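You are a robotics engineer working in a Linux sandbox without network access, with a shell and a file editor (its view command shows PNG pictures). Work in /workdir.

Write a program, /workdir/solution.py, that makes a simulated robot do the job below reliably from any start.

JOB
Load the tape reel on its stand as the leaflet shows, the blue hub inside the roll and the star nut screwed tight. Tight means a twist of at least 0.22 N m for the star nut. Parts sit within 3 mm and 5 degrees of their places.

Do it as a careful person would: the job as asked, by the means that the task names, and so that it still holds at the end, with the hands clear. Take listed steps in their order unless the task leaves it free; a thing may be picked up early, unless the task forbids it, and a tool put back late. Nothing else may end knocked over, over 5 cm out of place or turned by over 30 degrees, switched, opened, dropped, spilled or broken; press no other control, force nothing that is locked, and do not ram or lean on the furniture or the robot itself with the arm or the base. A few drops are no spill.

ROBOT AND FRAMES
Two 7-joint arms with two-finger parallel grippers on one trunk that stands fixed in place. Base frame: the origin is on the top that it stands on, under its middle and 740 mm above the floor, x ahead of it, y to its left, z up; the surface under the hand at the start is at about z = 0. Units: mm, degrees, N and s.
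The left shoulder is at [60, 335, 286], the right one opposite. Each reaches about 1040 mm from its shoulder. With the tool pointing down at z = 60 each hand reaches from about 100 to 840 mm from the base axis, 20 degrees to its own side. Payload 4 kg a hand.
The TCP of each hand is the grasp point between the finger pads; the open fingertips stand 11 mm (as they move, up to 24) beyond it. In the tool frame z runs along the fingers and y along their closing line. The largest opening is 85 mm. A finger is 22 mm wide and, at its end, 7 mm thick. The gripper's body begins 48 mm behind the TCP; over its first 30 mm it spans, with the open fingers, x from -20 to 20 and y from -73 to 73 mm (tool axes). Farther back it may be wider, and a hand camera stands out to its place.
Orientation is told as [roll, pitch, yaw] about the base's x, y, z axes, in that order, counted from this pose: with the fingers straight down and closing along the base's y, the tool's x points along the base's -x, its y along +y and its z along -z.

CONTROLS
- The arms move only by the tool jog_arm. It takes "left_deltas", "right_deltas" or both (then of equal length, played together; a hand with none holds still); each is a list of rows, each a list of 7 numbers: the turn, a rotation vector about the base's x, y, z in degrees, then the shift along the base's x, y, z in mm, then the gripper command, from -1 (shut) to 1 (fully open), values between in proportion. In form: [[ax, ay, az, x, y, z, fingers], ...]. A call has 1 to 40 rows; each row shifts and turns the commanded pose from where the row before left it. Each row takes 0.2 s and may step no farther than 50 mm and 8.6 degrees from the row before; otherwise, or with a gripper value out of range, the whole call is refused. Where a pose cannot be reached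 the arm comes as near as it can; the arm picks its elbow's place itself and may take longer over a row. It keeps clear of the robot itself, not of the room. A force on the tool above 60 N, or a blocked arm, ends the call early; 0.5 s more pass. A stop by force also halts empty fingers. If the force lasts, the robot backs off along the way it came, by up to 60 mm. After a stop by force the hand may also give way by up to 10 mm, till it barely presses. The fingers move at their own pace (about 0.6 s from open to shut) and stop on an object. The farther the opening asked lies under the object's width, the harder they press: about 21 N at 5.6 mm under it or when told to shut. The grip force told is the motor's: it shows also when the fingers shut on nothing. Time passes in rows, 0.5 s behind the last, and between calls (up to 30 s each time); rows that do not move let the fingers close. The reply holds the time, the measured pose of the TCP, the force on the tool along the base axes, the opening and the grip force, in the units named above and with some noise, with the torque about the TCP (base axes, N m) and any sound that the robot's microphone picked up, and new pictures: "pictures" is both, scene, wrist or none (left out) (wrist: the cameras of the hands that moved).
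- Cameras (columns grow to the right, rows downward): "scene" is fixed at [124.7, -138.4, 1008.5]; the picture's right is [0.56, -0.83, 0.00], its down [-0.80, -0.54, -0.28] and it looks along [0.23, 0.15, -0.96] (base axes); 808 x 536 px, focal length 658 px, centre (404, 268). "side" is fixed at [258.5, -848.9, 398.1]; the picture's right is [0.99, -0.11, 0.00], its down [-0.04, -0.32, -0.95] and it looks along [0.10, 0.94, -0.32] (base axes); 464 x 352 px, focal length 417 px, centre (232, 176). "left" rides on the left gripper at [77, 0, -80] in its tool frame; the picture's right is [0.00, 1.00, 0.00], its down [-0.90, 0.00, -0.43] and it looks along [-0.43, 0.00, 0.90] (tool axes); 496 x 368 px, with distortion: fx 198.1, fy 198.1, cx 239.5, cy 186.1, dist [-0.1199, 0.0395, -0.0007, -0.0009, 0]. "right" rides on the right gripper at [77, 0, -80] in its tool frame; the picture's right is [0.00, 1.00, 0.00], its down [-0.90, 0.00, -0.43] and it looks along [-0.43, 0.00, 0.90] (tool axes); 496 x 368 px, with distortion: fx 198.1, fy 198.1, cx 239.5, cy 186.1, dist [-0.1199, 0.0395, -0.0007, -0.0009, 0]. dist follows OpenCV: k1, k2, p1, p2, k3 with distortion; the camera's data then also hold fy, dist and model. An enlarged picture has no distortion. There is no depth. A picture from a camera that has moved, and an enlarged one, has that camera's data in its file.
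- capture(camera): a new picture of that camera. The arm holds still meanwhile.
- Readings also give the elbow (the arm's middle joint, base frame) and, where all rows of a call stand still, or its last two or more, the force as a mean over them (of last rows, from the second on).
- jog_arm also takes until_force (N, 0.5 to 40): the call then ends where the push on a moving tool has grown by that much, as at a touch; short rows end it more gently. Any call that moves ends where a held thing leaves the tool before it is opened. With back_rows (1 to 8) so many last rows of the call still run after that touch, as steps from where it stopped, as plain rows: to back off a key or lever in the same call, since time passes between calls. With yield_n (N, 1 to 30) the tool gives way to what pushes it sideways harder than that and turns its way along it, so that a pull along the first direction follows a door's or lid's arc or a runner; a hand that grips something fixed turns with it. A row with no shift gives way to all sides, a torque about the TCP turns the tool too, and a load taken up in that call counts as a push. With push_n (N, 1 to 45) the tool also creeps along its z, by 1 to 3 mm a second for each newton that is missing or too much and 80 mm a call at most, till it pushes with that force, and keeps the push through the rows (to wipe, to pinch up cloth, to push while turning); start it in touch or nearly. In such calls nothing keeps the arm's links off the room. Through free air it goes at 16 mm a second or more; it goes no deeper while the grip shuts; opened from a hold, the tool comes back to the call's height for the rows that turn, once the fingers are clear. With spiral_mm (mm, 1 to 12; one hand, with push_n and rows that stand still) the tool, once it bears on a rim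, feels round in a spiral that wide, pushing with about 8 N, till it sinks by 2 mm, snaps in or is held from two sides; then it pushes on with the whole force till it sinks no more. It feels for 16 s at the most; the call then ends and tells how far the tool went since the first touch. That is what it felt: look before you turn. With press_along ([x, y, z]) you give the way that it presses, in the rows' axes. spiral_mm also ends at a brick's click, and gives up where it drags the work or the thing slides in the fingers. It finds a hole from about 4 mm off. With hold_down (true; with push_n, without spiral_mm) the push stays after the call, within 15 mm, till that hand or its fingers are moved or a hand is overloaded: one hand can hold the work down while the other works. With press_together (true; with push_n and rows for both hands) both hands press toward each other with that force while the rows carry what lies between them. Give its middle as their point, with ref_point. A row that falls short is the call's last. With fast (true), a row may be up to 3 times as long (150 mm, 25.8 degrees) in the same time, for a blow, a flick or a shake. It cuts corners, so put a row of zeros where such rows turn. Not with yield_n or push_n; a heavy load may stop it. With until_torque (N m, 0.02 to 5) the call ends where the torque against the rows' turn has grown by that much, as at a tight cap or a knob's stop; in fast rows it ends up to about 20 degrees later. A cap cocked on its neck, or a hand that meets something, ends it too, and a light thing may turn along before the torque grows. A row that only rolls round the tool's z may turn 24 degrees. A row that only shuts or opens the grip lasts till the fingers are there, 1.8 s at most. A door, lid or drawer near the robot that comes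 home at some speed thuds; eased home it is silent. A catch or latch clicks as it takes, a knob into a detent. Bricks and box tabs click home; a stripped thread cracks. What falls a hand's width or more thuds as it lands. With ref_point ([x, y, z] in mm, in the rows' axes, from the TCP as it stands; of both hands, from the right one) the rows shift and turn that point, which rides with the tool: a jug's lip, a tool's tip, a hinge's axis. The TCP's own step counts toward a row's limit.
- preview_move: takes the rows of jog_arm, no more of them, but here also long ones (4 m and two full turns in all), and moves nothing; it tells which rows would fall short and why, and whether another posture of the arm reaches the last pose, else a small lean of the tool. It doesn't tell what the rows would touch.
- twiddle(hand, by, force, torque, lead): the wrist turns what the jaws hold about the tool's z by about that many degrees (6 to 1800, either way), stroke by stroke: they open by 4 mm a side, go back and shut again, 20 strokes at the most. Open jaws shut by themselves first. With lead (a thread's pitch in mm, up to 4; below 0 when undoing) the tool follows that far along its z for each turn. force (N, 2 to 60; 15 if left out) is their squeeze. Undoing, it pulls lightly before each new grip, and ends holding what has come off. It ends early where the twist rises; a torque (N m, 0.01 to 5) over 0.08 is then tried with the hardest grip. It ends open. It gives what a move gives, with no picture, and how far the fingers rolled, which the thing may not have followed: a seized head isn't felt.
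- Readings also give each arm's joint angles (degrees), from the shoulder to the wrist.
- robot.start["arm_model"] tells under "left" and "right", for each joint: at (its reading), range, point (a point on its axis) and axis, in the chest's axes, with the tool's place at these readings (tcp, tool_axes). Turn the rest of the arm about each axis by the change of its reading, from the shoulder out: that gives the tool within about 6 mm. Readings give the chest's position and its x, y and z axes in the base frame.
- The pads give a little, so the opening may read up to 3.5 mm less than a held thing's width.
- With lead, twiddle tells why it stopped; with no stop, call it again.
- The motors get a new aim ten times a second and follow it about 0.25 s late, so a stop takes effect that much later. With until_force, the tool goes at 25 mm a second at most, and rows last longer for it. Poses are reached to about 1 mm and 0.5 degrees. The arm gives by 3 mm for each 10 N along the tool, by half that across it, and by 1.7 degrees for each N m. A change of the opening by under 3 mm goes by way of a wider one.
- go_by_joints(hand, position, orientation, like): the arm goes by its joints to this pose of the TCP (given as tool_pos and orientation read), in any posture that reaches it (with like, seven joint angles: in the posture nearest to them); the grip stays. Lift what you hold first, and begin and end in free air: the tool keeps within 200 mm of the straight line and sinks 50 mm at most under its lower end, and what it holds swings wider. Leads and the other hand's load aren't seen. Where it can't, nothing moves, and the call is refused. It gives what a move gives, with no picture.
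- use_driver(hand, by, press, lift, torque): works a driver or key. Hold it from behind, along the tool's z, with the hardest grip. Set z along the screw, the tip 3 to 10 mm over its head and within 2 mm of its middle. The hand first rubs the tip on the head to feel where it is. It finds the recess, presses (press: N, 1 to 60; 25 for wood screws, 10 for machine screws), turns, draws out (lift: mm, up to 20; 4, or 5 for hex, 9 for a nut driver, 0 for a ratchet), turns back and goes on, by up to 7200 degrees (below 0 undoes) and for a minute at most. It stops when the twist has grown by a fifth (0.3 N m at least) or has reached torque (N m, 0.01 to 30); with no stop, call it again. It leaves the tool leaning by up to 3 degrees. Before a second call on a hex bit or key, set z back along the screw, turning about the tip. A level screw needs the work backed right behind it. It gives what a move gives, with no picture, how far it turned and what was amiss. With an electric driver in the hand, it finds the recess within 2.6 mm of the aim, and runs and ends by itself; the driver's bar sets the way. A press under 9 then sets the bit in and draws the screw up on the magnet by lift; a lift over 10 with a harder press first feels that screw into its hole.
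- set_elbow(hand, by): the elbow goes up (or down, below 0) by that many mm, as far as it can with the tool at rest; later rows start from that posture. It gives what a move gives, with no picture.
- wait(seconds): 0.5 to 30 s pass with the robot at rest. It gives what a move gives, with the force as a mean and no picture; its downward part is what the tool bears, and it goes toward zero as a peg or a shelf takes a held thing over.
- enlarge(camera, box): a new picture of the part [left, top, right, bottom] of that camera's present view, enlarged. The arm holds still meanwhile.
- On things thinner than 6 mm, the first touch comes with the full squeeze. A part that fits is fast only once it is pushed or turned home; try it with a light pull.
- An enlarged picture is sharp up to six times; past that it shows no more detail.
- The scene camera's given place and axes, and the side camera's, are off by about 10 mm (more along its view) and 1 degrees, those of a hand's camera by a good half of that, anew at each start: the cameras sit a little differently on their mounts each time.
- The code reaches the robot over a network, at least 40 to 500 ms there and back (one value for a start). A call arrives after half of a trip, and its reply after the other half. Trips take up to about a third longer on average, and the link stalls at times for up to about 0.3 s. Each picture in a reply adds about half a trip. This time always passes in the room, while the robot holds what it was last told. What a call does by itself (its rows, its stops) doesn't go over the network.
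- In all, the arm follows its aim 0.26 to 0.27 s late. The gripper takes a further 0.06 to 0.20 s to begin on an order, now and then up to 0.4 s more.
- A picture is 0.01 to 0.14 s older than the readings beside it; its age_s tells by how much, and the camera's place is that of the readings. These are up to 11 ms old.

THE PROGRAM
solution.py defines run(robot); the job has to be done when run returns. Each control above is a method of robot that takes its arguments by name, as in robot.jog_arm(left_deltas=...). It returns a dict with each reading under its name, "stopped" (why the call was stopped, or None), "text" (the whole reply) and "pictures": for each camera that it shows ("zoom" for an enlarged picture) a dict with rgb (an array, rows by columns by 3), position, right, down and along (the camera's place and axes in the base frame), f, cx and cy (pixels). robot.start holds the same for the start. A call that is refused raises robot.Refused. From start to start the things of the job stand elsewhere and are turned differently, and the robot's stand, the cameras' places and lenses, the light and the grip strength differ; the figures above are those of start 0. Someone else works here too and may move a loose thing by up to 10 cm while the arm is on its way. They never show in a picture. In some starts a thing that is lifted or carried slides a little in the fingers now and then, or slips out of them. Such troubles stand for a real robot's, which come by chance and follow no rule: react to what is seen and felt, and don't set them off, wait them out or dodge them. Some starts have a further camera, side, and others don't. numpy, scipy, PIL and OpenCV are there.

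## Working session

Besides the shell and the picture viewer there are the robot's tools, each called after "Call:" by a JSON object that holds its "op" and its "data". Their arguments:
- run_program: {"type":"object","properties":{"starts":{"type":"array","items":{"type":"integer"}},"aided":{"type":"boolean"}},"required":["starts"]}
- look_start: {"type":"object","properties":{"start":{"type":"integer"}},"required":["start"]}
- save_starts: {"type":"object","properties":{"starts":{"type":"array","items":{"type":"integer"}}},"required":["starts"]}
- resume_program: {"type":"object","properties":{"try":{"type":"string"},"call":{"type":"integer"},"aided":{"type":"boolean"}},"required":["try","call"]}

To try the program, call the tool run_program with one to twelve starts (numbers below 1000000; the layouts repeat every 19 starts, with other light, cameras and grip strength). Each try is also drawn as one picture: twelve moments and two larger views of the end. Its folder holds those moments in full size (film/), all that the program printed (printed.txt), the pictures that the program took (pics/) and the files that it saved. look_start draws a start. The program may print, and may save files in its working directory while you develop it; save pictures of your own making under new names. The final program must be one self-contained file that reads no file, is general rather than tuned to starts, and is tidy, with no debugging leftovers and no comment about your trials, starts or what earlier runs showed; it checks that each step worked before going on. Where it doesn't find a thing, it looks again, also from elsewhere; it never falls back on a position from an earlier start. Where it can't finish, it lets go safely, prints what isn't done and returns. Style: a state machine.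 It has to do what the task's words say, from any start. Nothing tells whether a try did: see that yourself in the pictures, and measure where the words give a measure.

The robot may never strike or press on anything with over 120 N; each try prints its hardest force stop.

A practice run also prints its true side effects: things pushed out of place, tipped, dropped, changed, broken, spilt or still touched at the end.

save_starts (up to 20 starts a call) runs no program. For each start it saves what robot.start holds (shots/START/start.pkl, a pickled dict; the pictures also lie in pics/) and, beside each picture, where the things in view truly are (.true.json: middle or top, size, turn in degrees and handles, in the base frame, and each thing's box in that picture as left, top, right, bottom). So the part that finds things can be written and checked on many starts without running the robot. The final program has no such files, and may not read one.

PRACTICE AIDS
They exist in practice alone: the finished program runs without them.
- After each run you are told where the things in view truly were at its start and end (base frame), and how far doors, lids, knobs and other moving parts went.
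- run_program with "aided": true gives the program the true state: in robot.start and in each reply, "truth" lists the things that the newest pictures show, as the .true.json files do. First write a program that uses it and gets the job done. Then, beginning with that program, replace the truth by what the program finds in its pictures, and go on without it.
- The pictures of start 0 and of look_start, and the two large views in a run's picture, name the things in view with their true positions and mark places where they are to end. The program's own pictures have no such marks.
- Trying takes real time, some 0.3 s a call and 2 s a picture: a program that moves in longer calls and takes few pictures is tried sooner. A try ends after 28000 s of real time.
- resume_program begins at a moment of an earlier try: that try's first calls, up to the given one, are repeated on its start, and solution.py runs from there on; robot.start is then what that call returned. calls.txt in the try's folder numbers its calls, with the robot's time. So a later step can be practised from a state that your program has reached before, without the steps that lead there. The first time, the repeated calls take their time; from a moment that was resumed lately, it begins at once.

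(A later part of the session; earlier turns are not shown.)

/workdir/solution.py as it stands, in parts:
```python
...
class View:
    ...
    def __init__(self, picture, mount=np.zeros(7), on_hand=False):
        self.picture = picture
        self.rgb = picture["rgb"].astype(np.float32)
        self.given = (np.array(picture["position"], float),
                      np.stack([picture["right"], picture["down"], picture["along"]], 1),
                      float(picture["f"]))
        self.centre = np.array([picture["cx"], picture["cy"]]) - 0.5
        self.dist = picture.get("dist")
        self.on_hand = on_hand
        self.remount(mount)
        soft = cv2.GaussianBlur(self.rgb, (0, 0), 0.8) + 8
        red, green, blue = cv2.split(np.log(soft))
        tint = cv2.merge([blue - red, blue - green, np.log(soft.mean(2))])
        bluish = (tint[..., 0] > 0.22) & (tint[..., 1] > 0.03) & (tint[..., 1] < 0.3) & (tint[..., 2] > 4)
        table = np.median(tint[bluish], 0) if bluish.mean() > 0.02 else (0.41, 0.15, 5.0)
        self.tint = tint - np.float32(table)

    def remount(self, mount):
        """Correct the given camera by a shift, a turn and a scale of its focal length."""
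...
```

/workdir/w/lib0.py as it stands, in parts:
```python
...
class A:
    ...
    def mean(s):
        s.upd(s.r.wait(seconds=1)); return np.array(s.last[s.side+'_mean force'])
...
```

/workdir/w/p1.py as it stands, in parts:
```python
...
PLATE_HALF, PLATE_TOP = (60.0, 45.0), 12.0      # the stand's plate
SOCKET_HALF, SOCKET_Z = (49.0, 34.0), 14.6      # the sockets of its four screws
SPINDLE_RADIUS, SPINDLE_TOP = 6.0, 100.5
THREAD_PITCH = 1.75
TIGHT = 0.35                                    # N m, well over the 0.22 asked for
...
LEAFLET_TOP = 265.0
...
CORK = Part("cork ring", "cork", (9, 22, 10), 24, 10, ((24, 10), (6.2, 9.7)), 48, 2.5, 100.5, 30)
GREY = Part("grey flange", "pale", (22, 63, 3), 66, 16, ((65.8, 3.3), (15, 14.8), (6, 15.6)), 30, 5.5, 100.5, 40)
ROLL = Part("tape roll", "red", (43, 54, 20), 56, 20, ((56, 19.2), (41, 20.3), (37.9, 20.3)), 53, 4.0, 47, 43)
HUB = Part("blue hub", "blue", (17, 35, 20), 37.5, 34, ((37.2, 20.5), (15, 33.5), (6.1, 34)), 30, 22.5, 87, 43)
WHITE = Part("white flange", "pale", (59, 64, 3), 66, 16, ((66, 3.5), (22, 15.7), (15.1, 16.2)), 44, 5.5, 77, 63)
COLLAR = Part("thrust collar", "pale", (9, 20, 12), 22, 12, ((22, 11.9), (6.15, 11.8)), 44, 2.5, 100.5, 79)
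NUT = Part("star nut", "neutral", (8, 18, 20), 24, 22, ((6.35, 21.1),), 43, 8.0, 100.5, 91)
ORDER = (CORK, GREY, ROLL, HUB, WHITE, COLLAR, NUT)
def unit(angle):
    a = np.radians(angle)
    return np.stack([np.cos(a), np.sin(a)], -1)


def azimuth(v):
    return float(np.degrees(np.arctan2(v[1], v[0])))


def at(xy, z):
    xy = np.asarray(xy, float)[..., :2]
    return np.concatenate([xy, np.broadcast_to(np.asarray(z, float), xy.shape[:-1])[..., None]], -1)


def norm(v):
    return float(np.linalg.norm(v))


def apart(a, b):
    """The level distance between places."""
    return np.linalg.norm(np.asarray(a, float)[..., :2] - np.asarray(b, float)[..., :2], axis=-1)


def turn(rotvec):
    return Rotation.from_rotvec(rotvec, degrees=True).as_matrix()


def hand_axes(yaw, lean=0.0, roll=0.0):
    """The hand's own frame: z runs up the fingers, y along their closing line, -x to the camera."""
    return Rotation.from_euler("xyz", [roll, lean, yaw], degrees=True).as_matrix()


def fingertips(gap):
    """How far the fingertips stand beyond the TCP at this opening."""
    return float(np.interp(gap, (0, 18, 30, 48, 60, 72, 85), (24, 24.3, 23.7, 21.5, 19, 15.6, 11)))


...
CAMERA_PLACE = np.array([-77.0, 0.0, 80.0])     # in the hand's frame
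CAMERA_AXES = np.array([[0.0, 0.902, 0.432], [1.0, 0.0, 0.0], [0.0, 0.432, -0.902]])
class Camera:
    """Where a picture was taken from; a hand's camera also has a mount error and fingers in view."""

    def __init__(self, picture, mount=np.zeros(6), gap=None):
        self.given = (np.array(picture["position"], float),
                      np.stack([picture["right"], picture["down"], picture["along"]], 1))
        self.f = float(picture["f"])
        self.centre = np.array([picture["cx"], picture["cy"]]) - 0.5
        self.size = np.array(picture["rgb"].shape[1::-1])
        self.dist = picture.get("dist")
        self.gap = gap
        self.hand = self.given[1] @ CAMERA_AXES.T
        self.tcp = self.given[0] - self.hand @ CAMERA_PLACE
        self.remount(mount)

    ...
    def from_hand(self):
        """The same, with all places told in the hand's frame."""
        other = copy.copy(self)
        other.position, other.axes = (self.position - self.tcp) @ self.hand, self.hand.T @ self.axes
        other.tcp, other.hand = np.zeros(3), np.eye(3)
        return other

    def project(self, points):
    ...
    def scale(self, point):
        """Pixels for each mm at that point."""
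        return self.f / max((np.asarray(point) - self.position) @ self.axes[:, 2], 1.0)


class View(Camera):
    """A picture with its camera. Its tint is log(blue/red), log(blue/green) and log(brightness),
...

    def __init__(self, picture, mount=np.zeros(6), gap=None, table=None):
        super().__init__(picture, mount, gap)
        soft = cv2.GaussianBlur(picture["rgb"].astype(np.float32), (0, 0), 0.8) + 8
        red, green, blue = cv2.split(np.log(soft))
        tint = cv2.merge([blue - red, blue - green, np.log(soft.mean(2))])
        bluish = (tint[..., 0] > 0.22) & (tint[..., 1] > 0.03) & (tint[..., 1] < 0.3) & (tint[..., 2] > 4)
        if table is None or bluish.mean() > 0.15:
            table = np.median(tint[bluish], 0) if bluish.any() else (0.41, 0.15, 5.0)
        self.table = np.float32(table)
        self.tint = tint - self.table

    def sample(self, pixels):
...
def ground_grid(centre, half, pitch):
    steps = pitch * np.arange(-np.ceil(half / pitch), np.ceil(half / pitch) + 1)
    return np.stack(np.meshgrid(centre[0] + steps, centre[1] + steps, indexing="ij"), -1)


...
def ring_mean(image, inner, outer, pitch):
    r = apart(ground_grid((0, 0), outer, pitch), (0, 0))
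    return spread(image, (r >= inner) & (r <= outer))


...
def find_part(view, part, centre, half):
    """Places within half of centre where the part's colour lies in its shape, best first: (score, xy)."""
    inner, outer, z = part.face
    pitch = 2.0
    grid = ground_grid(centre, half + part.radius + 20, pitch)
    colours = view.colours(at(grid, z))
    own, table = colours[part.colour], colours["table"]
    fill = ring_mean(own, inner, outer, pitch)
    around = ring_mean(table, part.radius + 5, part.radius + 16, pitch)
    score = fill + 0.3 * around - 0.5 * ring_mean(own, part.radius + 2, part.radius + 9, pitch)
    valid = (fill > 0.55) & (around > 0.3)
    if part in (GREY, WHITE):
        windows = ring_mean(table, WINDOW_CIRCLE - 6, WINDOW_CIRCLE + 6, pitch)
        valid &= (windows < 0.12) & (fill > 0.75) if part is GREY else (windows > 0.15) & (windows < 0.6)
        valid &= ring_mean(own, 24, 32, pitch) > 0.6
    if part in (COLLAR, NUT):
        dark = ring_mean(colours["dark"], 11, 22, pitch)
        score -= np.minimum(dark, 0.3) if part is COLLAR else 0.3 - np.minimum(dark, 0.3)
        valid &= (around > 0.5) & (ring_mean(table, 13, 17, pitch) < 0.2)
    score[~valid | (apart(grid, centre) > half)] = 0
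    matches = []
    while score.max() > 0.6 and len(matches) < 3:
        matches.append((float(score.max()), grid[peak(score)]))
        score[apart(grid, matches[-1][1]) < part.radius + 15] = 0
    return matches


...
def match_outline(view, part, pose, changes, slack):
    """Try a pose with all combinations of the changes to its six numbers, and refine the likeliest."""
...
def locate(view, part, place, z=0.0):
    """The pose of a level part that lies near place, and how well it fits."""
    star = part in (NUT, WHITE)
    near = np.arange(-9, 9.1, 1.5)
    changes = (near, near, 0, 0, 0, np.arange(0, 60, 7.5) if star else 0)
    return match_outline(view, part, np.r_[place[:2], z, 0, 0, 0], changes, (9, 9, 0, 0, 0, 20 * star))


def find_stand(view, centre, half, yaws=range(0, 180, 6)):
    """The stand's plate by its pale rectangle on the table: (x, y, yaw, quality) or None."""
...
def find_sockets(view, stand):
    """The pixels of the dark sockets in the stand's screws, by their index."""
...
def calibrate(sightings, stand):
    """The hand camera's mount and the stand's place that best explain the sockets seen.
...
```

```bash
cd /workdir; python - <<'EOF'
s=open('w/p1.py').read()
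s=s.replace("""    def __init__(self, picture, mount=np.zeros(6), gap=None, table=None):""","""    def __init__(self, picture, mount=np.zeros(6), gap=None):""")
s=s.replace("""        if table is None or bluish.mean() > 0.15:
            table = np.median(tint[bluish], 0) if bluish.any() else (0.41, 0.15, 5.0)
        self.table = np.float32(table)
        self.tint = tint - self.table
""","""        table = np.median(tint[bluish], 0) if bluish.mean() > 0.02 else (0.41, 0.15, 5.0)
        self.tint = tint - np.float32(table)
        self.picture = picture  # dev
""")
s=s.replace("""    pitch = 2.0
    grid = ground_grid(centre, half + part.radius + 20, pitch)""","""    pitch = 2.0 if part.radius < 30 or half < 200 else 3.0
    grid = ground_grid(centre, half + part.radius + 20, pitch)""")
s=s.replace("len(matches) < 3","len(matches) < 8")
s=s.replace("53, 4.0, 47, 43","53, 5.0, 47, 43")
open('w/p1.py','w').write(s)
EOF
cat > w/p2.py <<'EOF'


# ----------------------------------------------------------------------- motion

UPPER_ARM, FOREARM, WRIST_TO_TCP = 420.8, 314.4, 309.5
WRIST_RANGE = (268.0, 690.0)                    # level distance from the shoulder
SHUT, OPEN = 0.0, 85.0
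PARK_Z, TRAVEL_Z, LOOK_Z = 390.0, 320.0, 145.0


class Trouble(Exception):
    """A step did not work out."""


class Arm:
    """One arm with its gripper and camera.

    The wrist can't turn through the yaw that puts the camera toward the shoulder, so yaws are
    kept between the arm's heading and the heading plus 360 degrees. The lean is a turn about the
    closing line that points the fingers toward the camera's side.
    """

    def __init__(self, robot, side):
        self.robot, self.side = robot, side
        self.sign = 1 if side == "left" else -1
        self.shoulder = np.array([60.0, 333.0 * self.sign, 286.0])
        self.mount = np.zeros(6)
        self.bias = np.zeros(3)         # from the tool's readings to the camera's
        self.spindle = None             # where this arm's camera puts it
        self.opening = OPEN
        self.read(robot.start, trust=1.0)

    def read(self, reply, trust=0.3):
        """Take in the readings, and draw the believed commanded pose toward the measured one."""
        def get(name):
            return np.array(reply[f"{self.side}_{name}"], float)

        self.position, self.force, self.torque = get("tool_pos") + self.bias, get("contact_force"), get("ft_torque")
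        roll, lean, yaw = get("orientation")
        self.axes = hand_axes(yaw, lean, roll)
        self.gap, self.joints = float(get("finger_gap")), get("joint angles")
        self.stopped = reply.get("stopped")
        if trust == 1.0 or self.stopped:
            self.aim, self.aim_axes = self.position.copy(), self.axes.copy()
            self.yaw, self.lean = self.facing(self.position, yaw), float(lean)
        else:
            self.aim = self.aim + trust * (self.position - self.aim)
            slip = Rotation.from_matrix(self.axes @ self.aim_axes.T).as_rotvec(degrees=True)
            self.aim_axes = turn(trust * slip) @ self.aim_axes
        return reply

    def heading(self, xy):
        return azimuth(np.asarray(xy)[:2] - self.shoulder[:2])

    def facing(self, xy, yaw):
        """The same yaw, counted within the wrist's range at that place."""
        return self.heading(xy) + (yaw - self.heading(xy)) % 360

    def easy_yaw(self, xy, margin=70.0):
        """The yaw nearest to the present one that is within margin of the wrist's middle there."""
        middle = self.heading(xy) + 180
        return float(np.clip(self.yaw, middle - margin, middle + margin))

    def reaches(self, xy, yaw, lean):
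        wrist = np.asarray(xy)[..., :2] + WRIST_TO_TCP * np.sin(np.radians(lean)) * unit(yaw)
        radius = apart(wrist, self.shoulder)
        return (radius >= WRIST_RANGE[0]) & (radius <= WRIST_RANGE[1])

    def least_lean(self, xy, yaw):
        """The smallest lean with which the hand gets to a place, or None."""
        return next((lean for lean in sorted(range(-40, 57, 2), key=abs) if self.reaches(xy, yaw, lean)), None)

    def posture(self, position, yaw):
        """Joint angles for an upright hand, with the elbow straight over the line to the wrist."""
        wrist = position + (0, 0, WRIST_TO_TCP) - self.shoulder
        span = norm(wrist)

        def angle(a, b, opposite):
            return np.degrees(np.arccos(np.clip((a * a + b * b - opposite ** 2) / (2 * a * b), -1, 1)))

        upper = np.degrees(np.arctan2(norm(wrist[:2]), wrist[2])) - angle(UPPER_ARM, span, FOREARM)
        elbow = 180 - angle(UPPER_ARM, FOREARM, span)
        heading = azimuth(wrist)
        return [-self.sign * heading, upper, 0.0, elbow, 0.0, 180 - upper - elbow,
                self.sign * (180 - (yaw - heading) % 360)]

    def jog(self, rows, trust=0.3, **options):
        rows = [[float(x) for x in row] + [self.opening / 42.5 - 1] for row in rows]
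        return self.read(self.robot.jog_arm(**{f"{self.side}_deltas": rows}, **options), trust)

    def move(self, position, yaw=None, lean=None, step=30.0, feel=None):
        """Go straight to a pose. With feel (N), stop at a touch and return True if there was one."""
        position, origin = np.asarray(position, float), self.aim.copy()
        yaws = (self.yaw, self.yaw if yaw is None else yaw)
        leans = (self.lean, self.lean if lean is None else lean)
        swing = np.hypot(yaws[1] - yaws[0], leans[1] - leans[0])
        count = int(np.ceil(max(norm(position - origin) / step, swing / 7, 1)))
        speeds = np.r_[0.3, 0.7, np.ones(count - 2), 0.7, 0.3] if step >= 10 and count >= 3 else np.ones(count)
        shares = np.cumsum(speeds) / speeds.sum()
        for first in range(0, len(shares), 40):
            rows = []
            for share in shares[first:first + 40]:
                self.yaw, self.lean = np.interp(share, (0, 1), yaws), np.interp(share, (0, 1), leans)
                place, axes = origin + share * (position - origin), hand_axes(self.yaw, self.lean)
                rotvec = Rotation.from_matrix(axes @ self.aim_axes.T).as_rotvec(degrees=True)
                rows.append([*(rotvec * min(1, 8.5 / max(norm(rotvec), 1e-6))), *(place - self.aim)])
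                self.aim, self.aim_axes = place, turn(rows[-1][:3]) @ self.aim_axes
            reply = self.jog(rows, **({"until_force": feel} if feel else {}))
            if self.stopped:
                log("stop", self.stopped, self.position, self.force, self.torque, self.gap)  # dev
                if feel:
                    return True
                raise Trouble(f"the {self.side} arm was stopped: {self.stopped}")
        if norm(self.position - position) > 10:
            self.read(reply, trust=1.0)
            raise Trouble(f"the {self.side} arm fell short of {position.round()}")
        return False

    def to_height(self, z, **options):
        return self.move(at(self.aim, z), **options)

    def settle(self, position, across=0.6, height=1.0, **options):
        """Go to a place and correct until the measured pose is that close to it."""
        touched = self.move(position, **options)
        for _ in range(4):
            error = position - self.position
            if touched or (norm(error[:2]) < across and abs(error[2]) < height):
                break
            touched = self.move(self.aim + 0.75 * error, **options)
        return touched

    def swing_to(self, position, yaw):
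        """Go through free air by the joints, which also sets the elbow upright."""
        try:
            reply = self.robot.go_by_joints(hand=self.side, position=position.tolist(),
                                            orientation=[0.0, 0.0, float((yaw + 180) % 360 - 180)],
                                            like=[float(q) for q in self.posture(position, yaw)])
        except self.robot.Refused:
            self.move(position, self.facing(position, yaw), 0.0)
            return
        self.read(reply, trust=1.0)
        if self.stopped or norm(self.position - position) > 10:
            raise Trouble(f"the {self.side} arm didn't get to {position.round()}")

    def raise_elbow(self):
        if abs(self.joints[2]) > 12:
            log("elbow", self.joints)  # dev
            self.read(self.robot.set_elbow(hand=self.side, by=200), trust=0.0)
            log("   ->", self.joints)  # dev

    def grip(self, opening):
        self.opening = opening
        self.jog([[0] * 6], trust=0.0)

    def look(self):
        return View(self.robot.capture(camera=self.side)["pictures"][self.side], self.mount, self.gap)

    def look_closely(self, point, radius):
        """An enlarged picture of what lies within radius of a point."""
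        right, down, along = (self.axes @ CAMERA_AXES).T
        camera = Camera(dict(self.robot.start["pictures"][self.side], right=right, down=down, along=along,
                             position=self.position + self.axes @ CAMERA_PLACE), self.mount)
        half = np.clip(radius * camera.scale(point) / camera.size[1], 1 / 12, 0.49) * camera.size
        middle = np.clip(camera.project(point), half + 1, camera.size - half - 1)
        box = [int(round(x)) for x in (*(middle - half), *(middle + half))]
        return View(self.robot.enlarge(camera=self.side, box=box)["pictures"]["zoom"], self.mount, self.gap)


def hand_points(opening):
    """Points on the outside of the fingers, the gripper and its camera, in the hand's frame."""
    tips = fingertips(opening)
    levels = [(11, opening / 2 + 7, -tips), (11, opening / 2 + 16, 22 - tips), (20, opening / 2 + 33, 44 - tips),
              (20, 73, 48), (40, 73, 80)]
    points = [(x * a, y * b, z) for x, y, z in levels for a in (-1, 1) for b in (-1, -0.5, 0, 0.5, 1)]
    return np.array(points + [(x, y, 71) for x in (-100, -84, -67, 55) for y in (-20, 0, 20)], float)


# -------------------------------------------------------------------- the table

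class Table:
    """What is known of the table: the stand, the loose parts, the bare top and the tall things."""

    PITCH = 5.0
    GRID = ground_grid((450, 50), 650, PITCH)
    ROBOT_FEET = np.array([(0.0, 0.0), (60.0, 333.0), (60.0, -333.0)])

    def __init__(self):
        self.stand = None
        self.loaded = []
        self.places = {}
        self.bare = np.zeros(self.GRID.shape[:2], bool)
        self.to_tall = np.full(self.GRID.shape[:2], 500.0)

    def chart(self, view):
        """Learn the bare top and the distance to large things, such as the leaflet, from an overview."""
        def disc(radius):
            return (apart(ground_grid((0, 0), radius, self.PITCH), (0, 0)) <= radius).astype(np.uint8)

        colours = view.colours(at(self.GRID, 0))
        self.bare |= colours["table"] > 0
        things = np.uint8(colours["neutral"] + colours["red"] + colours["cork"] + colours["blue"] > 0)
        tall = cv2.morphologyEx(cv2.morphologyEx(things, cv2.MORPH_CLOSE, disc(10)), cv2.MORPH_OPEN, disc(80))
        outside, inside = (cv2.distanceTransform(mask, cv2.DIST_L2, 5) for mask in (1 - tall, tall))
        self.to_tall = np.minimum(self.PITCH * (outside - inside), 500)

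    def read_map(self, image, xy):
        index = np.round((np.asarray(xy)[..., :2] - self.GRID[0, 0]) / self.PITCH).astype(int)
        index = np.clip(index, 0, len(image) - 1)
        return image[index[..., 0], index[..., 1]]

    def sightings(self, view, part, centre, half, hands=()):
        """Where a picture seems to show the part, leaving out the robot and the other things."""
        for score, xy in find_part(view, part, centre, half):
            ray = at(xy, 0) - view.position
            behind_hand = any(norm(np.cross(hand + (0, 0, 60) - view.position, ray)) < 120 * norm(ray) for hand in hands)
            on_other = any(apart(xy, place) < other.radius for other, place in self.places.items()
                           if other.radius > part.radius + 5)
            if (not behind_hand and not on_other and apart(xy, self.stand) > 62 and xy[0] > 0
                    and apart(xy, self.ROBOT_FEET).min() > 80 and self.read_map(self.to_tall, xy) > 10):
                yield score, xy

    def note(self, view, centre, half, hands=()):
        """Bring the places of the loose parts up to date with a picture."""
        for part in sorted(set(ORDER) - set(self.loaded), key=lambda part: (-part.radius, part.name)):
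            for score, xy in self.sightings(view, part, centre, half, hands):
                if score > 1.15 and apart(xy, self.places.get(part, xy)) < 140:
                    self.places[part] = xy
                    break

    def stack_radius(self):
        return max([SPINDLE_RADIUS] + [part.radius for part in self.loaded])

    def posts(self, but):
        """The stand and the loose parts but one, as upright cylinders: (xy, radius, top)."""
        posts = [(self.stand, norm(PLATE_HALF), SOCKET_Z), (self.stand, SPINDLE_RADIUS, SPINDLE_TOP)]
        posts += [(self.stand, part.radius, part.seat + part.face[2]) for part in self.loaded]
        for part, place in self.places.items():
            if part is not but:
                posts += [(place, part.radius, part.face[2]), (place, min(part.radius, 22), part.height)]
        return posts

    def crowding(self, points, but):
        """A cost that rises steeply as the points come near anything but that part."""
        gaps = [np.maximum(apart(points, xy) - radius, points[:, 2] - top).min() for xy, radius, top in self.posts(but)]
        gaps.append(np.min(self.read_map(self.to_tall, points) + np.minimum(points[:, 2], LEAFLET_TOP) / 2) - 15)
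        return float(np.sum(np.clip(20 - np.array(gaps), 0, 40) ** 3) / 250)

    def height_over(self, part, start, end):
        """How high the part must be carried on the straight way between two places."""
        way = np.linspace(start[:2], end[:2], 40)
        tops = [top for xy, radius, top in self.posts(part) if apart(way, xy).min() < radius + part.radius + 6]
        return 10.0 + max(tops, default=0.0)

    def free_spots(self, part, near):
        """Places where the part may be set down and gripped again, the nearest first."""
        room = part.radius + 15
        spots = self.GRID[::2, ::2].reshape(-1, 2)
        fine = (self.read_map(ring_mean(np.float32(self.bare), 0, room, self.PITCH), spots) > 0.7)
        fine &= (self.read_map(self.to_tall, spots) > room + 30) & (apart(spots, self.stand) < 400)
        fine &= self.read_map(cv2.dilate(np.uint8(self.bare), np.ones((5, 5))), spots) > 0
        for xy, radius, _ in self.posts(part):
            fine &= apart(spots, xy) > radius + max(room, 50)
        return spots[fine][np.argsort(apart(spots[fine], near))]
EOF
cat > w/p3.py <<'EOF'


# ---------------------------------------------------------------------- the job

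CARRY_OVER = SPINDLE_TOP + 9                    # height of a part's underside over the stand
SEAT_TOLERANCE = 3.5
PROBES = np.array([(0, 0), (0, 0), (1.3, 0), (-1.3, 0), (0, 1.3), (0, -1.3), (0, 0)])


class State(Enum):
    SURVEY = auto()
    FIND = auto()
    GRASP = auto()
    SET_DOWN = auto()
    CARRY = auto()
    SEAT = auto()
    SCREW = auto()
    VERIFY = auto()
    RECOVER = auto()
    FINISH = auto()
    DONE = auto()


class Job:
    """The state machine: each state is a method that returns the next state."""

    TROUBLES_PER_PART = 8

    def __init__(self, robot):
        self.robot = robot
        self.arms = [Arm(robot, "left"), Arm(robot, "right")]
        self.arm = None                 # the arm at work; the other one is parked
        self.table = Table()
        self.pose = None                # of the present part, where it lies
        self.hold = None                # of the present part in the hand's frame, while it is held
        self.hold_error = np.zeros(6)   # of the outline's fit in the hand
        self.troubles = 0

    @property
    def part(self):
        return ORDER[len(self.table.loaded)]

    def run(self):
        state = State.SURVEY
        while state is not State.DONE:
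            log("==", state.name, ORDER[min(len(self.table.loaded), 6)].name)  # dev
            try:
                state = getattr(self, state.name.lower())()
            except (Trouble, self.robot.Refused) as trouble:
                print(f"{state.name.lower()}: {trouble}")
                self.troubles += 1
                if state is State.FINISH:
                    state = State.DONE
                else:
                    state = State.RECOVER if self.troubles <= self.TROUBLES_PER_PART else State.FINISH
        missing = [part.name for part in ORDER if part not in self.table.loaded]
        print("Not done: " + ", ".join(missing) if missing else "The reel is loaded and the star nut is tight.")

    # ---- arms

    def parking(self, arm):
        y = 0.0 if self.table.stand is None else self.table.stand[1]
        return np.array([255, arm.sign * max(320, arm.sign * y + 265), PARK_Z])

    def park(self, arm):
        place = self.parking(arm)
        if norm(arm.position - place) > 10:
            if arm is self.arm:
                self.over_stand(TRAVEL_Z)
            arm.to_height(PARK_Z)
            arm.swing_to(place, arm.heading(place) + 180)
        if arm is self.arm:
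            self.arm = None

    def use(self, arm):
        if arm is not self.arm:
            if self.arm:
                self.park(self.arm)
            self.arm = arm
            self.over_stand(TRAVEL_Z)

    def over_stand(self, z, yaw=None):
        """Bring the empty hand upright over the stand."""
        arm, stand = self.arm, self.table.stand
        if arm.aim[2] < LOOK_Z - 5:
            arm.to_height(LOOK_Z)
        if arm.aim[2] < z and apart(arm.aim, stand) > 60:
            arm.move(at(stand, arm.aim[2]), arm.easy_yaw(stand), 0.0)
        arm.move(at(stand, z), arm.easy_yaw(stand) if yaw is None else yaw, 0.0)
        arm.raise_elbow()

    def plan(self, pose, arms):
        """The arm, yaw and lean with which the hand best gets at the present part."""
        part, choices = self.part, []
        points = hand_points(self.approach_opening())
        for arm in arms:
            other = self.arms[arm is self.arms[0]]
            middle = arm.heading(pose) + 180
            first = middle - 120 + ((pose[5] - middle) % 60 if part is NUT else 0)
            for yaw in np.arange(first, middle + 121, 60 if part is NUT else 5):
                lean = arm.least_lean(pose, yaw)
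                if lean is not None:
                    hand = self.grip_place(pose, yaw, lean) + points @ hand_axes(yaw, lean).T
                    cost = (self.table.crowding(hand, part) + 0.6 * abs(lean) + abs(yaw - middle) / 40
                            + 3 * (arm is not self.arm) + 100 * (apart(pose, self.parking(other)) < 260))
                    choices.append((cost, arm, yaw, float(lean)))
        if not choices:
            raise Trouble(f"the {part.name} is out of reach")
        log("plan", [x.side if isinstance(x, Arm) else round(float(x), 1) for x in min(choices, key=lambda c: c[0])])  # dev
        return min(choices, key=lambda choice: choice[0])[1:]

    def approach_opening(self):
        return self.part.width + (-17 if self.part is ROLL else 17)

    def grip_place(self, pose, yaw, lean):
        """The TCP for gripping the present part; leaning fingers meet it near their lower corner."""
        axes, tips = hand_axes(yaw, lean), fingertips(self.part.width)
        along = 0.0 if self.part is ROLL else np.clip(lean / 25, -1, 1) * 8
        corner = axes @ (11 * np.sign(lean), 0, -tips)
        return at(pose[:2] - (axes @ (along, 0, -tips))[:2], pose[2] + self.part.tip - corner[2])

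    # ---- the held part

    def held_place(self):
        return self.arm.position + self.arm.axes @ self.hold[:3]

    def tcp_for(self, xy, z, yaw=None):
        """The TCP that puts the held part, level, at a place."""
        return at(xy, z) - hand_axes(self.arm.yaw if yaw is None else yaw, -self.hold[4]) @ self.hold[:3]

    def bring(self, xy, z, yaw=None, **options):
        touched = self.arm.move(self.tcp_for(xy, z, yaw), yaw, -self.hold[4], **options)
        if not self.fingers_hold():
            raise Trouble(f"the {self.part.name} is no longer between the fingers")
        return touched

    def fingers_hold(self):
        return abs(self.arm.gap - self.part.width) < 6.5

    def fit_hold(self, view, hold):
        changes = (np.arange(-14, 15, 2), 0, np.arange(-12, 7, 3), 0, np.arange(-30, 31, 6), 0)
        return match_outline(view.from_hand(), self.part, hold, changes, (8, 1, 6, 1, 15, 5 * (self.part in (NUT, WHITE))))

    def look_at_held(self):
        return self.arm.look_closely(self.held_place() + (0, 0, self.part.height / 2), self.part.radius + 16)

    def measure_hold(self):
        """See how the part lies in the fingers now."""
        view = self.look_at_held()
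        fit, share = self.fit_hold(view, self.hold + self.hold_error)
        change = fit - self.hold_error - self.hold
        log("hold", fit - self.hold_error, "change", change, round(share, 2), truth(self.part), self.held_place())  # dev
        keep("hold", self.part, view, fit, True)  # dev
        if share < 0.6:
            raise Trouble(f"the {self.part.name} isn't seen in the fingers")
        if abs(change[4]) > 2.5 or abs(change[2]) > 1.5 or norm(change[:2]) > 1.0:
            self.hold = self.hold + change

    def carry_low(self, xy):
        """Take the held part to a place, no higher than the things on the way ask for."""
        here, stand = self.held_place(), self.table.stand
        short = self.table.stack_radius() + self.part.radius + 8 - apart(here, stand)
        if short > 0 and here[2] < 8:
            self.bring(here, here[2] + 4)
            here = at(here[:2] + short * unit(azimuth(here[:2] - stand[:2])), here[2] + 4)
            self.bring(here, here[2], step=5, feel=5)
        if apart(here, xy) > 20:
            z = max(self.table.height_over(self.part, here, xy), here[2])
            self.bring(here, z)
            self.bring(xy, z)

    def lower_to(self, xy, z, feel=3.0):
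        """Lower the held part, at last slowly, till it bears on something: its height then, or None."""
        touched = self.held_place()[2] > z + 6 and self.bring(xy, z + 4, step=4, feel=feel + 1.5)
        return self.held_place()[2] if touched or self.bring(xy, z - 5, step=0.8, feel=feel) else None

    def let_go(self):
        self.arm.grip(self.approach_opening())
        self.hold = None
        if self.arm.to_height(self.arm.aim[2] + 25, step=5, feel=8):
            raise Trouble("the fingers caught on something")
        self.arm.to_height(max(LOOK_Z, self.arm.aim[2]))
        self.arm.grip(OPEN)

    # ---- states

    def survey(self):
        """Find the stand, set both hand cameras right by its screws, and chart the table."""
        def best_stand(views):
            stands = [stand for view in views if (stand := find_stand(view, (450, 50), 330)) is not None]
            return max(stands, key=lambda stand: stand[3], default=None)

        table = self.table
        if table.stand is None:
            table.stand = best_stand([View(self.robot.start["pictures"]["scene"])])
        overview = self.overview(corrected=False)
        seen = best_stand([overview])
        if table.stand is None:
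            table.stand = seen if seen is not None else best_stand(arm.look() for arm in self.arms)
        if table.stand is None:
            raise Trouble("the stand isn't seen")
        for arm in self.arms[::-1]:
            if arm.spindle is None:
                self.use(arm)
                self.calibrate_camera()
        self.scene_shift = np.zeros(3) if seen is None else at(table.stand[:2] - seen[:2], 0)
        overview.position = overview.position + self.scene_shift
        table.chart(overview)
        table.note(overview, table.stand, 520, [self.parking(arm) for arm in self.arms])
        log("places", {p.name[:6]: x.round() for p, x in table.places.items()})  # dev
        keep_chart(table)  # dev
        return State.FIND

    def overview(self, corrected=True):
        for arm in sorted(self.arms, key=lambda arm: arm is not self.arm):
            self.park(arm)
        view = View(self.robot.capture(camera="scene")["pictures"]["scene"])
        if corrected:
            view.position = view.position + self.scene_shift
        return view

    def calibrate_camera(self):
        arm, stand = self.arm, self.table.stand
        middle = stand[2] + 90 * round((arm.heading(stand) + 180 - stand[2]) / 90)
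        sightings, biases = [], []
        for z, swing, back in ((250, 0, 0), (LOOK_Z, -90, 0), (LOOK_Z, 0, 40), (LOOK_Z, 90, 0), (200, 45, 20), (200, -45, 0)):
            arm.move(at(stand[:2] + back * unit(middle + swing + 90), z), middle + swing, 0.0)
            view = arm.look_closely(at(stand, SOCKET_Z), 95 if sightings else 125)
            seen = find_stand(view, stand, 60, stand[2] + np.arange(-6, 7, 3))
            if seen is None:
                continue
            if not sightings:
                stand = seen
            sightings.append((view, find_sockets(view, seen)))
            biases.append(view.tcp - arm.position)
            if sum(len(sockets) for _, sockets in sightings) >= 15:
                mount, fitted, misfit = calibrate(sightings, stand)
                log("calibrated", arm.side, mount, fitted, round(misfit, 2), np.mean(biases, 0), np.std(biases, 0))  # dev
                if misfit < 0.35:
                    bias = np.mean(biases, 0)
                    arm.mount, arm.spindle, self.table.stand = mount, fitted[:2], fitted
                    arm.bias, arm.aim, arm.position = arm.bias + bias, arm.aim + bias, arm.position + bias
                    return
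        raise Trouble(f"the {arm.side} camera doesn't make out the stand's screws")

    def lookouts(self):
        """Pictures of the whole table: from over the stand, from the fixed camera, from the other hand."""
        first = self.arm or self.arms[0]
        for arm in (first, self.arms[first is self.arms[0]]):
            for swing in (0, -100, 100):
                self.use(arm)
                self.over_stand(TRAVEL_Z, arm.heading(self.table.stand) + 180 + swing)
                yield arm.look(), [self.parking(self.arms[arm is self.arms[0]])]
            if arm is first:
                yield self.overview(), [self.parking(each) for each in self.arms]

    def leads(self):
        """Places where the present part may lie, the likeliest first."""
        table, part = self.table, self.part
        if part in table.places:
            yield table.places[part]
            table.places.pop(part, None)
        for view, hands in self.lookouts():
            for score, xy in list(table.sightings(view, part, table.stand, 520, hands))[:2]:
                log("lead", score, xy)  # dev
                if score > 0.9:
                    yield xy

    def find(self):
        """Look for the present part until a close picture shows it."""
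        part, table = self.part, self.table
        for lead in self.leads():
            for _ in range(2):
                arm, yaw, lean = self.plan(np.r_[lead[:2], np.zeros(4)], self.arms)
                self.use(arm)
                arm.move(at(lead, LOOK_Z), yaw, lean)
                view = arm.look()
                table.note(view, lead, 190)
                places = [xy for _, xy in table.sightings(view, part, lead, 150)] or [lead]
                if apart(places[0], lead) < 35:
                    break
                lead = places[0]
            for place in places[:2]:
                view = arm.look_closely(at(place, part.height / 2), 1.15 * part.radius + 14)
                self.pose, share = locate(view, part, place)
                log("found", self.pose, round(share, 2), truth(part))  # dev
                keep("find", part, view, self.pose)  # dev
                if share > 0.75:
                    table.places[part] = self.pose[:2]
                    return State.GRASP
        self.troubles += 3
        raise Trouble(f"the {part.name} isn't seen anywhere")

    def grasp(self):
        """Come down on the part, looking once more on the way, and grip it."""
        part = self.part
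        arm, yaw, lean = self.plan(self.pose, [self.arm])
        arm.opening = self.approach_opening()
        place = self.grip_place(self.pose, yaw, lean)
        arm.move(at(place, LOOK_Z), yaw, lean)
        arm.raise_elbow()
        arm.to_height(min(LOOK_Z, place[2] + 75))
        if arm.move(place + (0, 0, part.height - part.tip + 14), step=5, feel=5):
            raise Trouble(f"the hand met something over the {part.name}")
        view = arm.look_closely(self.pose[:3] + (0, 0, part.height / 2), part.radius + 14)
        pose, share = locate(view, part, self.pose, self.pose[2])
        log("low", pose, round(share, 2), truth(part))  # dev
        keep("low", part, view, pose)  # dev
        if share < 0.7 or (part is NUT and abs((pose[5] - self.pose[5] + 30) % 60 - 30) > 8):
            raise Trouble(f"the {part.name} is no longer where it was")
        place = self.grip_place(pose, yaw, lean)
        arm.move(at(place, arm.aim[2]))
        if arm.move(place + (0, 0, 3), step=4, feel=4) or arm.settle(place, 0.8, 0.8, step=1.5, feel=4):
            if arm.position[2] > place[2] + 1:
                raise Trouble(f"the fingers met something at the {part.name}")
        arm.grip(part.width if part is ROLL else SHUT)
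        if not self.fingers_hold():
            raise Trouble(f"the fingers didn't get the {part.name}")

        def in_hand(pose):
            return np.r_[(pose[:3] - arm.position) @ arm.axes, 0, -lean, pose[5] - yaw]

        self.hold = in_hand(pose)
        view = self.look_at_held()
        pose, share = locate(view, part, pose, pose[2])
        if share < 0.6:
            self.hold = None
            raise Trouble(f"the {part.name} doesn't lie right in the fingers")
        self.hold = in_hand(pose)
        self.hold_error = self.fit_hold(view, self.hold)[0] - self.hold
        log("grip", self.hold, round(share, 2), "error", self.hold_error, arm.gap)  # dev
        keep("grip", part, view, pose)  # dev
        return State.SET_DOWN if abs(lean) > (0 if part is NUT else 12) else State.CARRY

    def set_down(self):
        """Put the held part on a free spot where an upright hand can grip it."""
        part, arm, table = self.part, self.arm, self.table
        other = self.arms[arm is self.arms[0]]
        spots = table.free_spots(part, self.held_place())
        radius = apart(spots, arm.shoulder)
        spots = spots[(radius > WRIST_RANGE[0] + 20) & (radius < WRIST_RANGE[1] - 20)
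                      & arm.reaches(spots, arm.yaw, -self.hold[4]) & (apart(spots, self.parking(other)) > 270)]
        if not len(spots):
            raise Trouble(f"there is no free spot for the {part.name}")
        log("spot", spots[0])  # dev
        self.carry_low(spots[0])
        height = self.lower_to(spots[0], 0)
        log("set down at", height)  # dev
        if height is not None and height > 8:
            table.bare[apart(table.GRID, spots[0]) < part.radius + 15] = False
            raise Trouble(f"the {part.name} met something on its way down")
        table.places[part] = spots[0]
        self.let_go()
        return State.FIND

    def carry(self):
        """Take the part beside the stand, lift it and bring it over the spindle."""
        part, arm, here = self.part, self.arm, self.held_place()
        distance = min(apart(here, arm.spindle), norm(PLATE_HALF) + part.radius + 10)
        if apart(here, arm.spindle) > 10:
            self.carry_low(arm.spindle + distance * unit(azimuth(here[:2] - arm.spindle)))
        self.bring(self.held_place(), CARRY_OVER)
        self.bring(arm.spindle, CARRY_OVER, arm.easy_yaw(arm.spindle, 30 if part is NUT else 90))
        return State.SEAT

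    def seat(self):
        """Thread the part on by sight and feel, and let go once it bears at the right height."""
        part, arm = self.part, self.arm
        xy, feel, inside = arm.spindle, 3.0, False
        for probe in PROBES:
            if not inside:
                self.measure_hold()
                if part is NUT and (abs(self.hold[4]) > 4 or norm(self.hold[:2]) > 2.5):
                    raise Trouble("the star nut has slid in the fingers")
                xy = arm.spindle + probe
                if self.held_place()[2] > part.entry + 12:
                    self.bring(xy, CARRY_OVER)
                    self.bring(xy, part.entry + 6, step=5, feel=4)
                arm.settle(self.tcp_for(xy, part.entry + 4), 0.5, 1.5, lean=-self.hold[4], step=3, feel=4)
                log("at entry", self.held_place() - at(arm.spindle, part.entry))  # dev
            if not inside and self.bring(xy, part.entry - 6, step=0.8, feel=2.5):
                height = self.held_place()[2]
            else:
                height = self.lower_to(xy, part.seat, feel)
            log("bears at", height, self.held_place()[:2] - arm.spindle, arm.force, arm.torque)  # dev
            if height is None:
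                raise Trouble(f"the {part.name} met nothing at its seat")
            if part is NUT and abs(height - part.entry) < SEAT_TOLERANCE:
                return State.SCREW
            if abs(height - part.seat) < SEAT_TOLERANCE:
                self.pose = np.r_[xy, part.seat, 0, 0, self.hold[5] + arm.yaw]
                self.let_go()
                return State.VERIFY
            pushed = arm.force[:2]
            inside = height < part.entry - 4 or norm(pushed) > 2
            if inside:
                xy, feel = self.held_place()[:2] + 0.15 * pushed, feel + 1.5
            self.bring(xy, height + (1.5 if inside else 5), step=2)
        raise Trouble(f"the {part.name} doesn't go down to its seat")

    def screw(self):
        """Run the nut down, then try its twist and height."""
        arm, offset = self.arm, self.hold[2]
        self.hold = None
        for _ in range(6):
            reply = self.robot.twiddle(hand=arm.side, by=1200, lead=THREAD_PITCH, torque=TIGHT, force=15)
            arm.read(reply, trust=1.0)
            log("twiddle", reply["stopped"], arm.position, arm.yaw, arm.gap, reply["text"][-400:], truth(NUT))  # dev
            if arm.stopped or arm.position[2] + offset < NUT.seat - SEAT_TOLERANCE:
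                break
        height = arm.position[2] + offset
        arm.grip(SHUT)
        before = arm.torque[2]
        arm.jog([[0, 0, -0.5, 0, 0, 0]] * 30, trust=1.0, until_torque=TIGHT - 0.05)
        twist = arm.torque[2] - before
        log("twist", twist, arm.torque, arm.stopped, arm.gap, height, arm.yaw)  # dev
        tight = bool(arm.stopped) and self.fingers_hold()
        self.pose = np.r_[arm.spindle, NUT.seat, 0, 0, arm.yaw]
        self.let_go()
        if not tight or abs(height - NUT.seat) > SEAT_TOLERANCE:
            raise Trouble("the star nut isn't tight on its seat")
        return State.VERIFY

    def verify(self):
        """See that the part sits level, in the middle and at its height."""
        part, arm = self.part, self.arm
        self.over_stand(part.seat + 115, arm.yaw)
        view = arm.look_closely(at(arm.spindle, part.seat + part.height / 2), part.radius + 14)
        star = part in (NUT, WHITE)
        near = np.arange(-6, 7, 2)
        pose, share = match_outline(view, part, self.pose, (near, near, 0, 0, 0, np.arange(0, 60, 10) if star else 0),
                                    (5, 5, 2, 2, 2, 20 * star))
        log("verify", pose - np.r_[arm.spindle, part.seat, 0, 0, 0], round(share, 2), truth(part))  # dev
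        keep("verify", part, view, pose)  # dev
        if share < 0.55:
            raise Trouble(f"the {part.name} isn't seen on the stand")
        if apart(pose, arm.spindle) > 1.8 or abs(pose[2] - part.seat) > 2.5 or norm(pose[3:5]) > 4:
            raise Trouble(f"the {part.name} isn't on its seat")
        self.table.loaded.append(part)
        self.table.places.pop(part, None)
        self.troubles = 0
        return State.FINISH if part is NUT else State.FIND

    def recover(self):
        """After a trouble: set down what is still held, else free the hand; then start on the part anew."""
        if any(arm.spindle is None for arm in self.arms):
            return State.SURVEY
        if self.arm is None:
            return State.FIND
        if self.hold is not None and self.fingers_hold():
            here = self.held_place()
            if apart(here, self.arm.spindle) < 20:
                self.arm.to_height(self.arm.aim[2] + CARRY_OVER - here[2], step=4, feel=15)
            return State.SET_DOWN
        if self.hold is not None:
            self.table.places[self.part] = self.held_place()[:2]
        self.let_go()
        return State.FIND

    def finish(self):
        """Leave nothing in the hands, and take them clear."""
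        if self.arm:
            if self.hold is not None:
                self.lower_to(self.held_place(), 0)
                self.let_go()
            self.park(self.arm)
        return State.DONE


def run(robot):
    robot = Spy(robot)  # dev
    Job(robot).run()
    dump()  # dev
EOF
cat > w/dev.py <<'EOF'


import pickle
np.set_printoptions(precision=2,suppress=True,linewidth=220)
KEY={CORK:'cork',GREY:'grey',ROLL:'roll',HUB:'hub',WHITE:'white',COLLAR:'collar',NUT:'nut'}
SPY=None; KEPT=[]
class Spy:
    def __init__(s,r):
        global SPY; SPY=s; s.r=r; s.start=r.start; s.Refused=r.Refused; s.n=0; s.t=0; s.truth={}
    def __getattr__(s,name):
        f=getattr(s.r,name)
        def g(**k):
            s.n+=1; o=f(**k); s.t=o.get('time_s',s.t)
            for t in o.get('truth') or []: s.truth[t['name']]=t
            for key in o:
                if 'sound' in key or 'heard' in key:
                    if o[key]: log('   sound',o[key])
            return o
        return g
def log(*a): print('[%d %.0fs]'%(SPY.n,SPY.t),*a)
def truth(p):
    return [(t['centre'],t['yaw'],t.get('tilt')) for n,t in SPY.truth.items() if KEY[p] in n]
def keep(tag,part,view,pose,hand=False):
    KEPT.append(dict(tag=tag,part=part.name,n=SPY.n,pic=view.picture,gap=view.gap,pose=np.array(pose),hand=hand,
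        mount=np.r_[view.given[1].T@(view.position-view.given[0]),Rotation.from_matrix(view.given[1].T@view.axes).as_rotvec(degrees=True)],truth=truth(part)))
def keep_chart(t):
    im=np.dstack([t.bare*255,np.clip(128+t.to_tall,0,255),(t.to_tall<0)*255]).astype(np.uint8)[::-1,::-1]
    cv2.imwrite('chart.png',cv2.resize(im,None,fx=2,fy=2))
def dump(): pickle.dump(KEPT,open('kept.pkl','wb'))
EOF
cat > w/build.sh <<'EOF'
#!/bin/bash
cd /workdir
if [ "$1" = final ]; then cat w/p1.py w/p2.py w/p3.py | grep -v '# dev$' > solution.py
else cat w/p1.py w/p2.py w/p3.py w/dev.py > solution.py; fi
python -c "import ast;ast.parse(open('/workdir/solution.py').read())" && wc -l solution.py
EOF
chmod +x w/build.sh; w/build.sh; python -m pyflakes solution.py 2>&1 | head
```

```text
1166 solution.py
python3.13: No module named pyflakes
```

Call:
{"op": "run_program", "data": {"starts": [0], "aided": true}}

```text
start 0: the program ran to its end; ended at 241 s after 120 calls; force stops 0; side effects: none; picture: runs/013_start0/film.png
truly, at the start (base frame, mm): cork brake ring middle [434.0, 265.0, 5.0], turned 2.0 degrees; grey flange middle [141.0, 116.0, 8.0], turned 73.0 degrees; fresh tape roll middle [445.0, 114.0, 10.0], turned 163.0 degrees; blue core hub middle [428.0, -29.0, 17.0], turned -91.0 degrees; white flange middle [331.0, -289.0, 8.0], turned -20.0 degrees; thrust collar middle [220.0, -46.0, 6.0], turned 100.0 degrees; star nut middle [485.0, -113.0, 11.0], turned -89.0 degrees; leaflet middle [658.0, -108.0, 133.0], turned -87.0 degrees
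truly, at the end (base frame, mm): cork brake ring middle [332.0, -110.0, 35.0], turned 3.0 degrees; grey flange middle [141.0, 116.0, 8.0], turned 73.0 degrees; fresh tape roll middle [445.0, 114.0, 10.0], turned 163.0 degrees; blue core hub middle [428.0, -29.0, 17.0], turned -91.0 degrees; white flange middle [331.0, -289.0, 8.0], turned -20.0 degrees; thrust collar middle [220.0, -46.0, 6.0], turned 100.0 degrees; star nut middle [485.0, -113.0, 11.0], turned -89.0 degrees
 3.2 -1.5  0.7] [-0.06  0.01 -0.01]
[54 110s] == VERIFY cork ring
[56 111s] verify [-0.9   0.6  -0.88  2.47 10.93  0.01] 0.77 [([332.0, -110.0, 35.0], 3.0, 0)]
verify: the cork ring isn't on its seat
[56 111s] == RECOVER cork ring
[60 116s] == FIND cork ring
[60 116s] plan [0.0, 'left', 169.8, 0.0]
[63 120s] found [433.77 265.68   0.     0.     0.     0.  ] 0.0 [([332.0, -110.0, 35.0], 3.0, 0)]
[65 127s] elbow [ 48.5  30.2 -17.9  65.    9.   85.9  -6.5]
[66 128s]    -> [ 48.5  30.3 -17.8  64.9   9.   86.   -6.6]
[68 132s] elbow [ 37.7  34.3 -40.2  64.3  21.3  88.5  85.1]
[69 134s]    -> [ 49.9  30.1 -15.   64.9   7.5  86.   94.8]
[71 142s] elbow [ 74.4  30.3  30.3  66.3 -14.9  87.  -88.3]
[72 143s]    -> [ 66.7  29.1  15.8  65.9  -7.7  85.9 -93.6]
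[78 155s] elbow [  9.    8.7 -34.2  96.6   5.1  76.4 -56. ]
[79 156s]    -> [  8.9   8.6 -34.2  96.7   5.1  76.3 -56. ]
[80 158s] elbow [  4.4   8.8 -39.6  96.8   5.7  76.4  -5.8]
[81 159s]    -> [  4.4   8.8 -39.6  96.8   5.7  76.4  -5.8]
[83 164s] elbow [  15.     7.5  -27.    97.     3.5   76.2 -103.3]
[84 165s]    -> [  15.     7.6  -27.    97.     3.6   76.3 -103.2]
[86 172s] elbow [ -8.9  12.5 -57.8  96.3  10.8  77.2  88.8]
[87 174s]    -> [ 10.5   8.1 -32.5  96.8   4.5  76.4  95.7]
find: the cork ring isn't seen anywhere
[88 174s] == RECOVER cork ring
[92 179s] == FIND cork ring
[93 183s] elbow [ 18.6   7.5 -22.6  96.9   2.7  76.5  -2.1]
[94 184s]    -> [ 18.6   7.4 -22.7  96.9   2.7  76.5  -2. ]
[96 189s] elbow [  26.5    6.6  -13.7   97.4    1.5   76.  -101.3]
[97 190s]    -> [  26.4    6.7  -13.7   97.3    1.5   76.  -101.2]
[99 197s] elbow [ 11.    7.9 -31.8  97.    4.4  76.   95.8]
[100 198s]    -> [ 11.    7.9 -31.7  97.    4.4  76.   95.7]
[102 201s] elbow [ 13.8   7.8 -28.5  96.9   3.9  76.2  66.8]
[103 202s]    -> [ 13.7   7.7 -28.5  96.9   3.9  76.2  66.8]
[107 212s] elbow [ 42.5  31.8 -29.1  65.   14.8  86.7 -64.8]
[108 213s]    -> [ 47.   30.4 -20.1  65.3  10.   85.9 -61.3]
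[109 216s] elbow [ 41.8  32.7 -31.5  64.2  16.5  87.4 -11.7]
[110 217s]    -> [ 47.7  30.8 -19.5  64.5   9.9  86.3  -7.1]
[112 222s] elbow [ 37.1  34.7 -41.9  64.2  22.3  88.5  84.3]
[113 223s]    -> [ 50.2  30.1 -14.7  64.8   7.3  85.8  94.8]
[115 231s] elbow [ 73.9  30.4  28.8  66.  -14.   86.9 -89.4]
[116 232s]    -> [ 66.4  29.4  15.   65.5  -7.2  86.  -94.4]
find: the cork ring isn't seen anywhere
[117 232s] == FINISH cork ring
Not done: cork ring, grey flange, tape roll, blue hub, white flange, thrust collar, star nut
```

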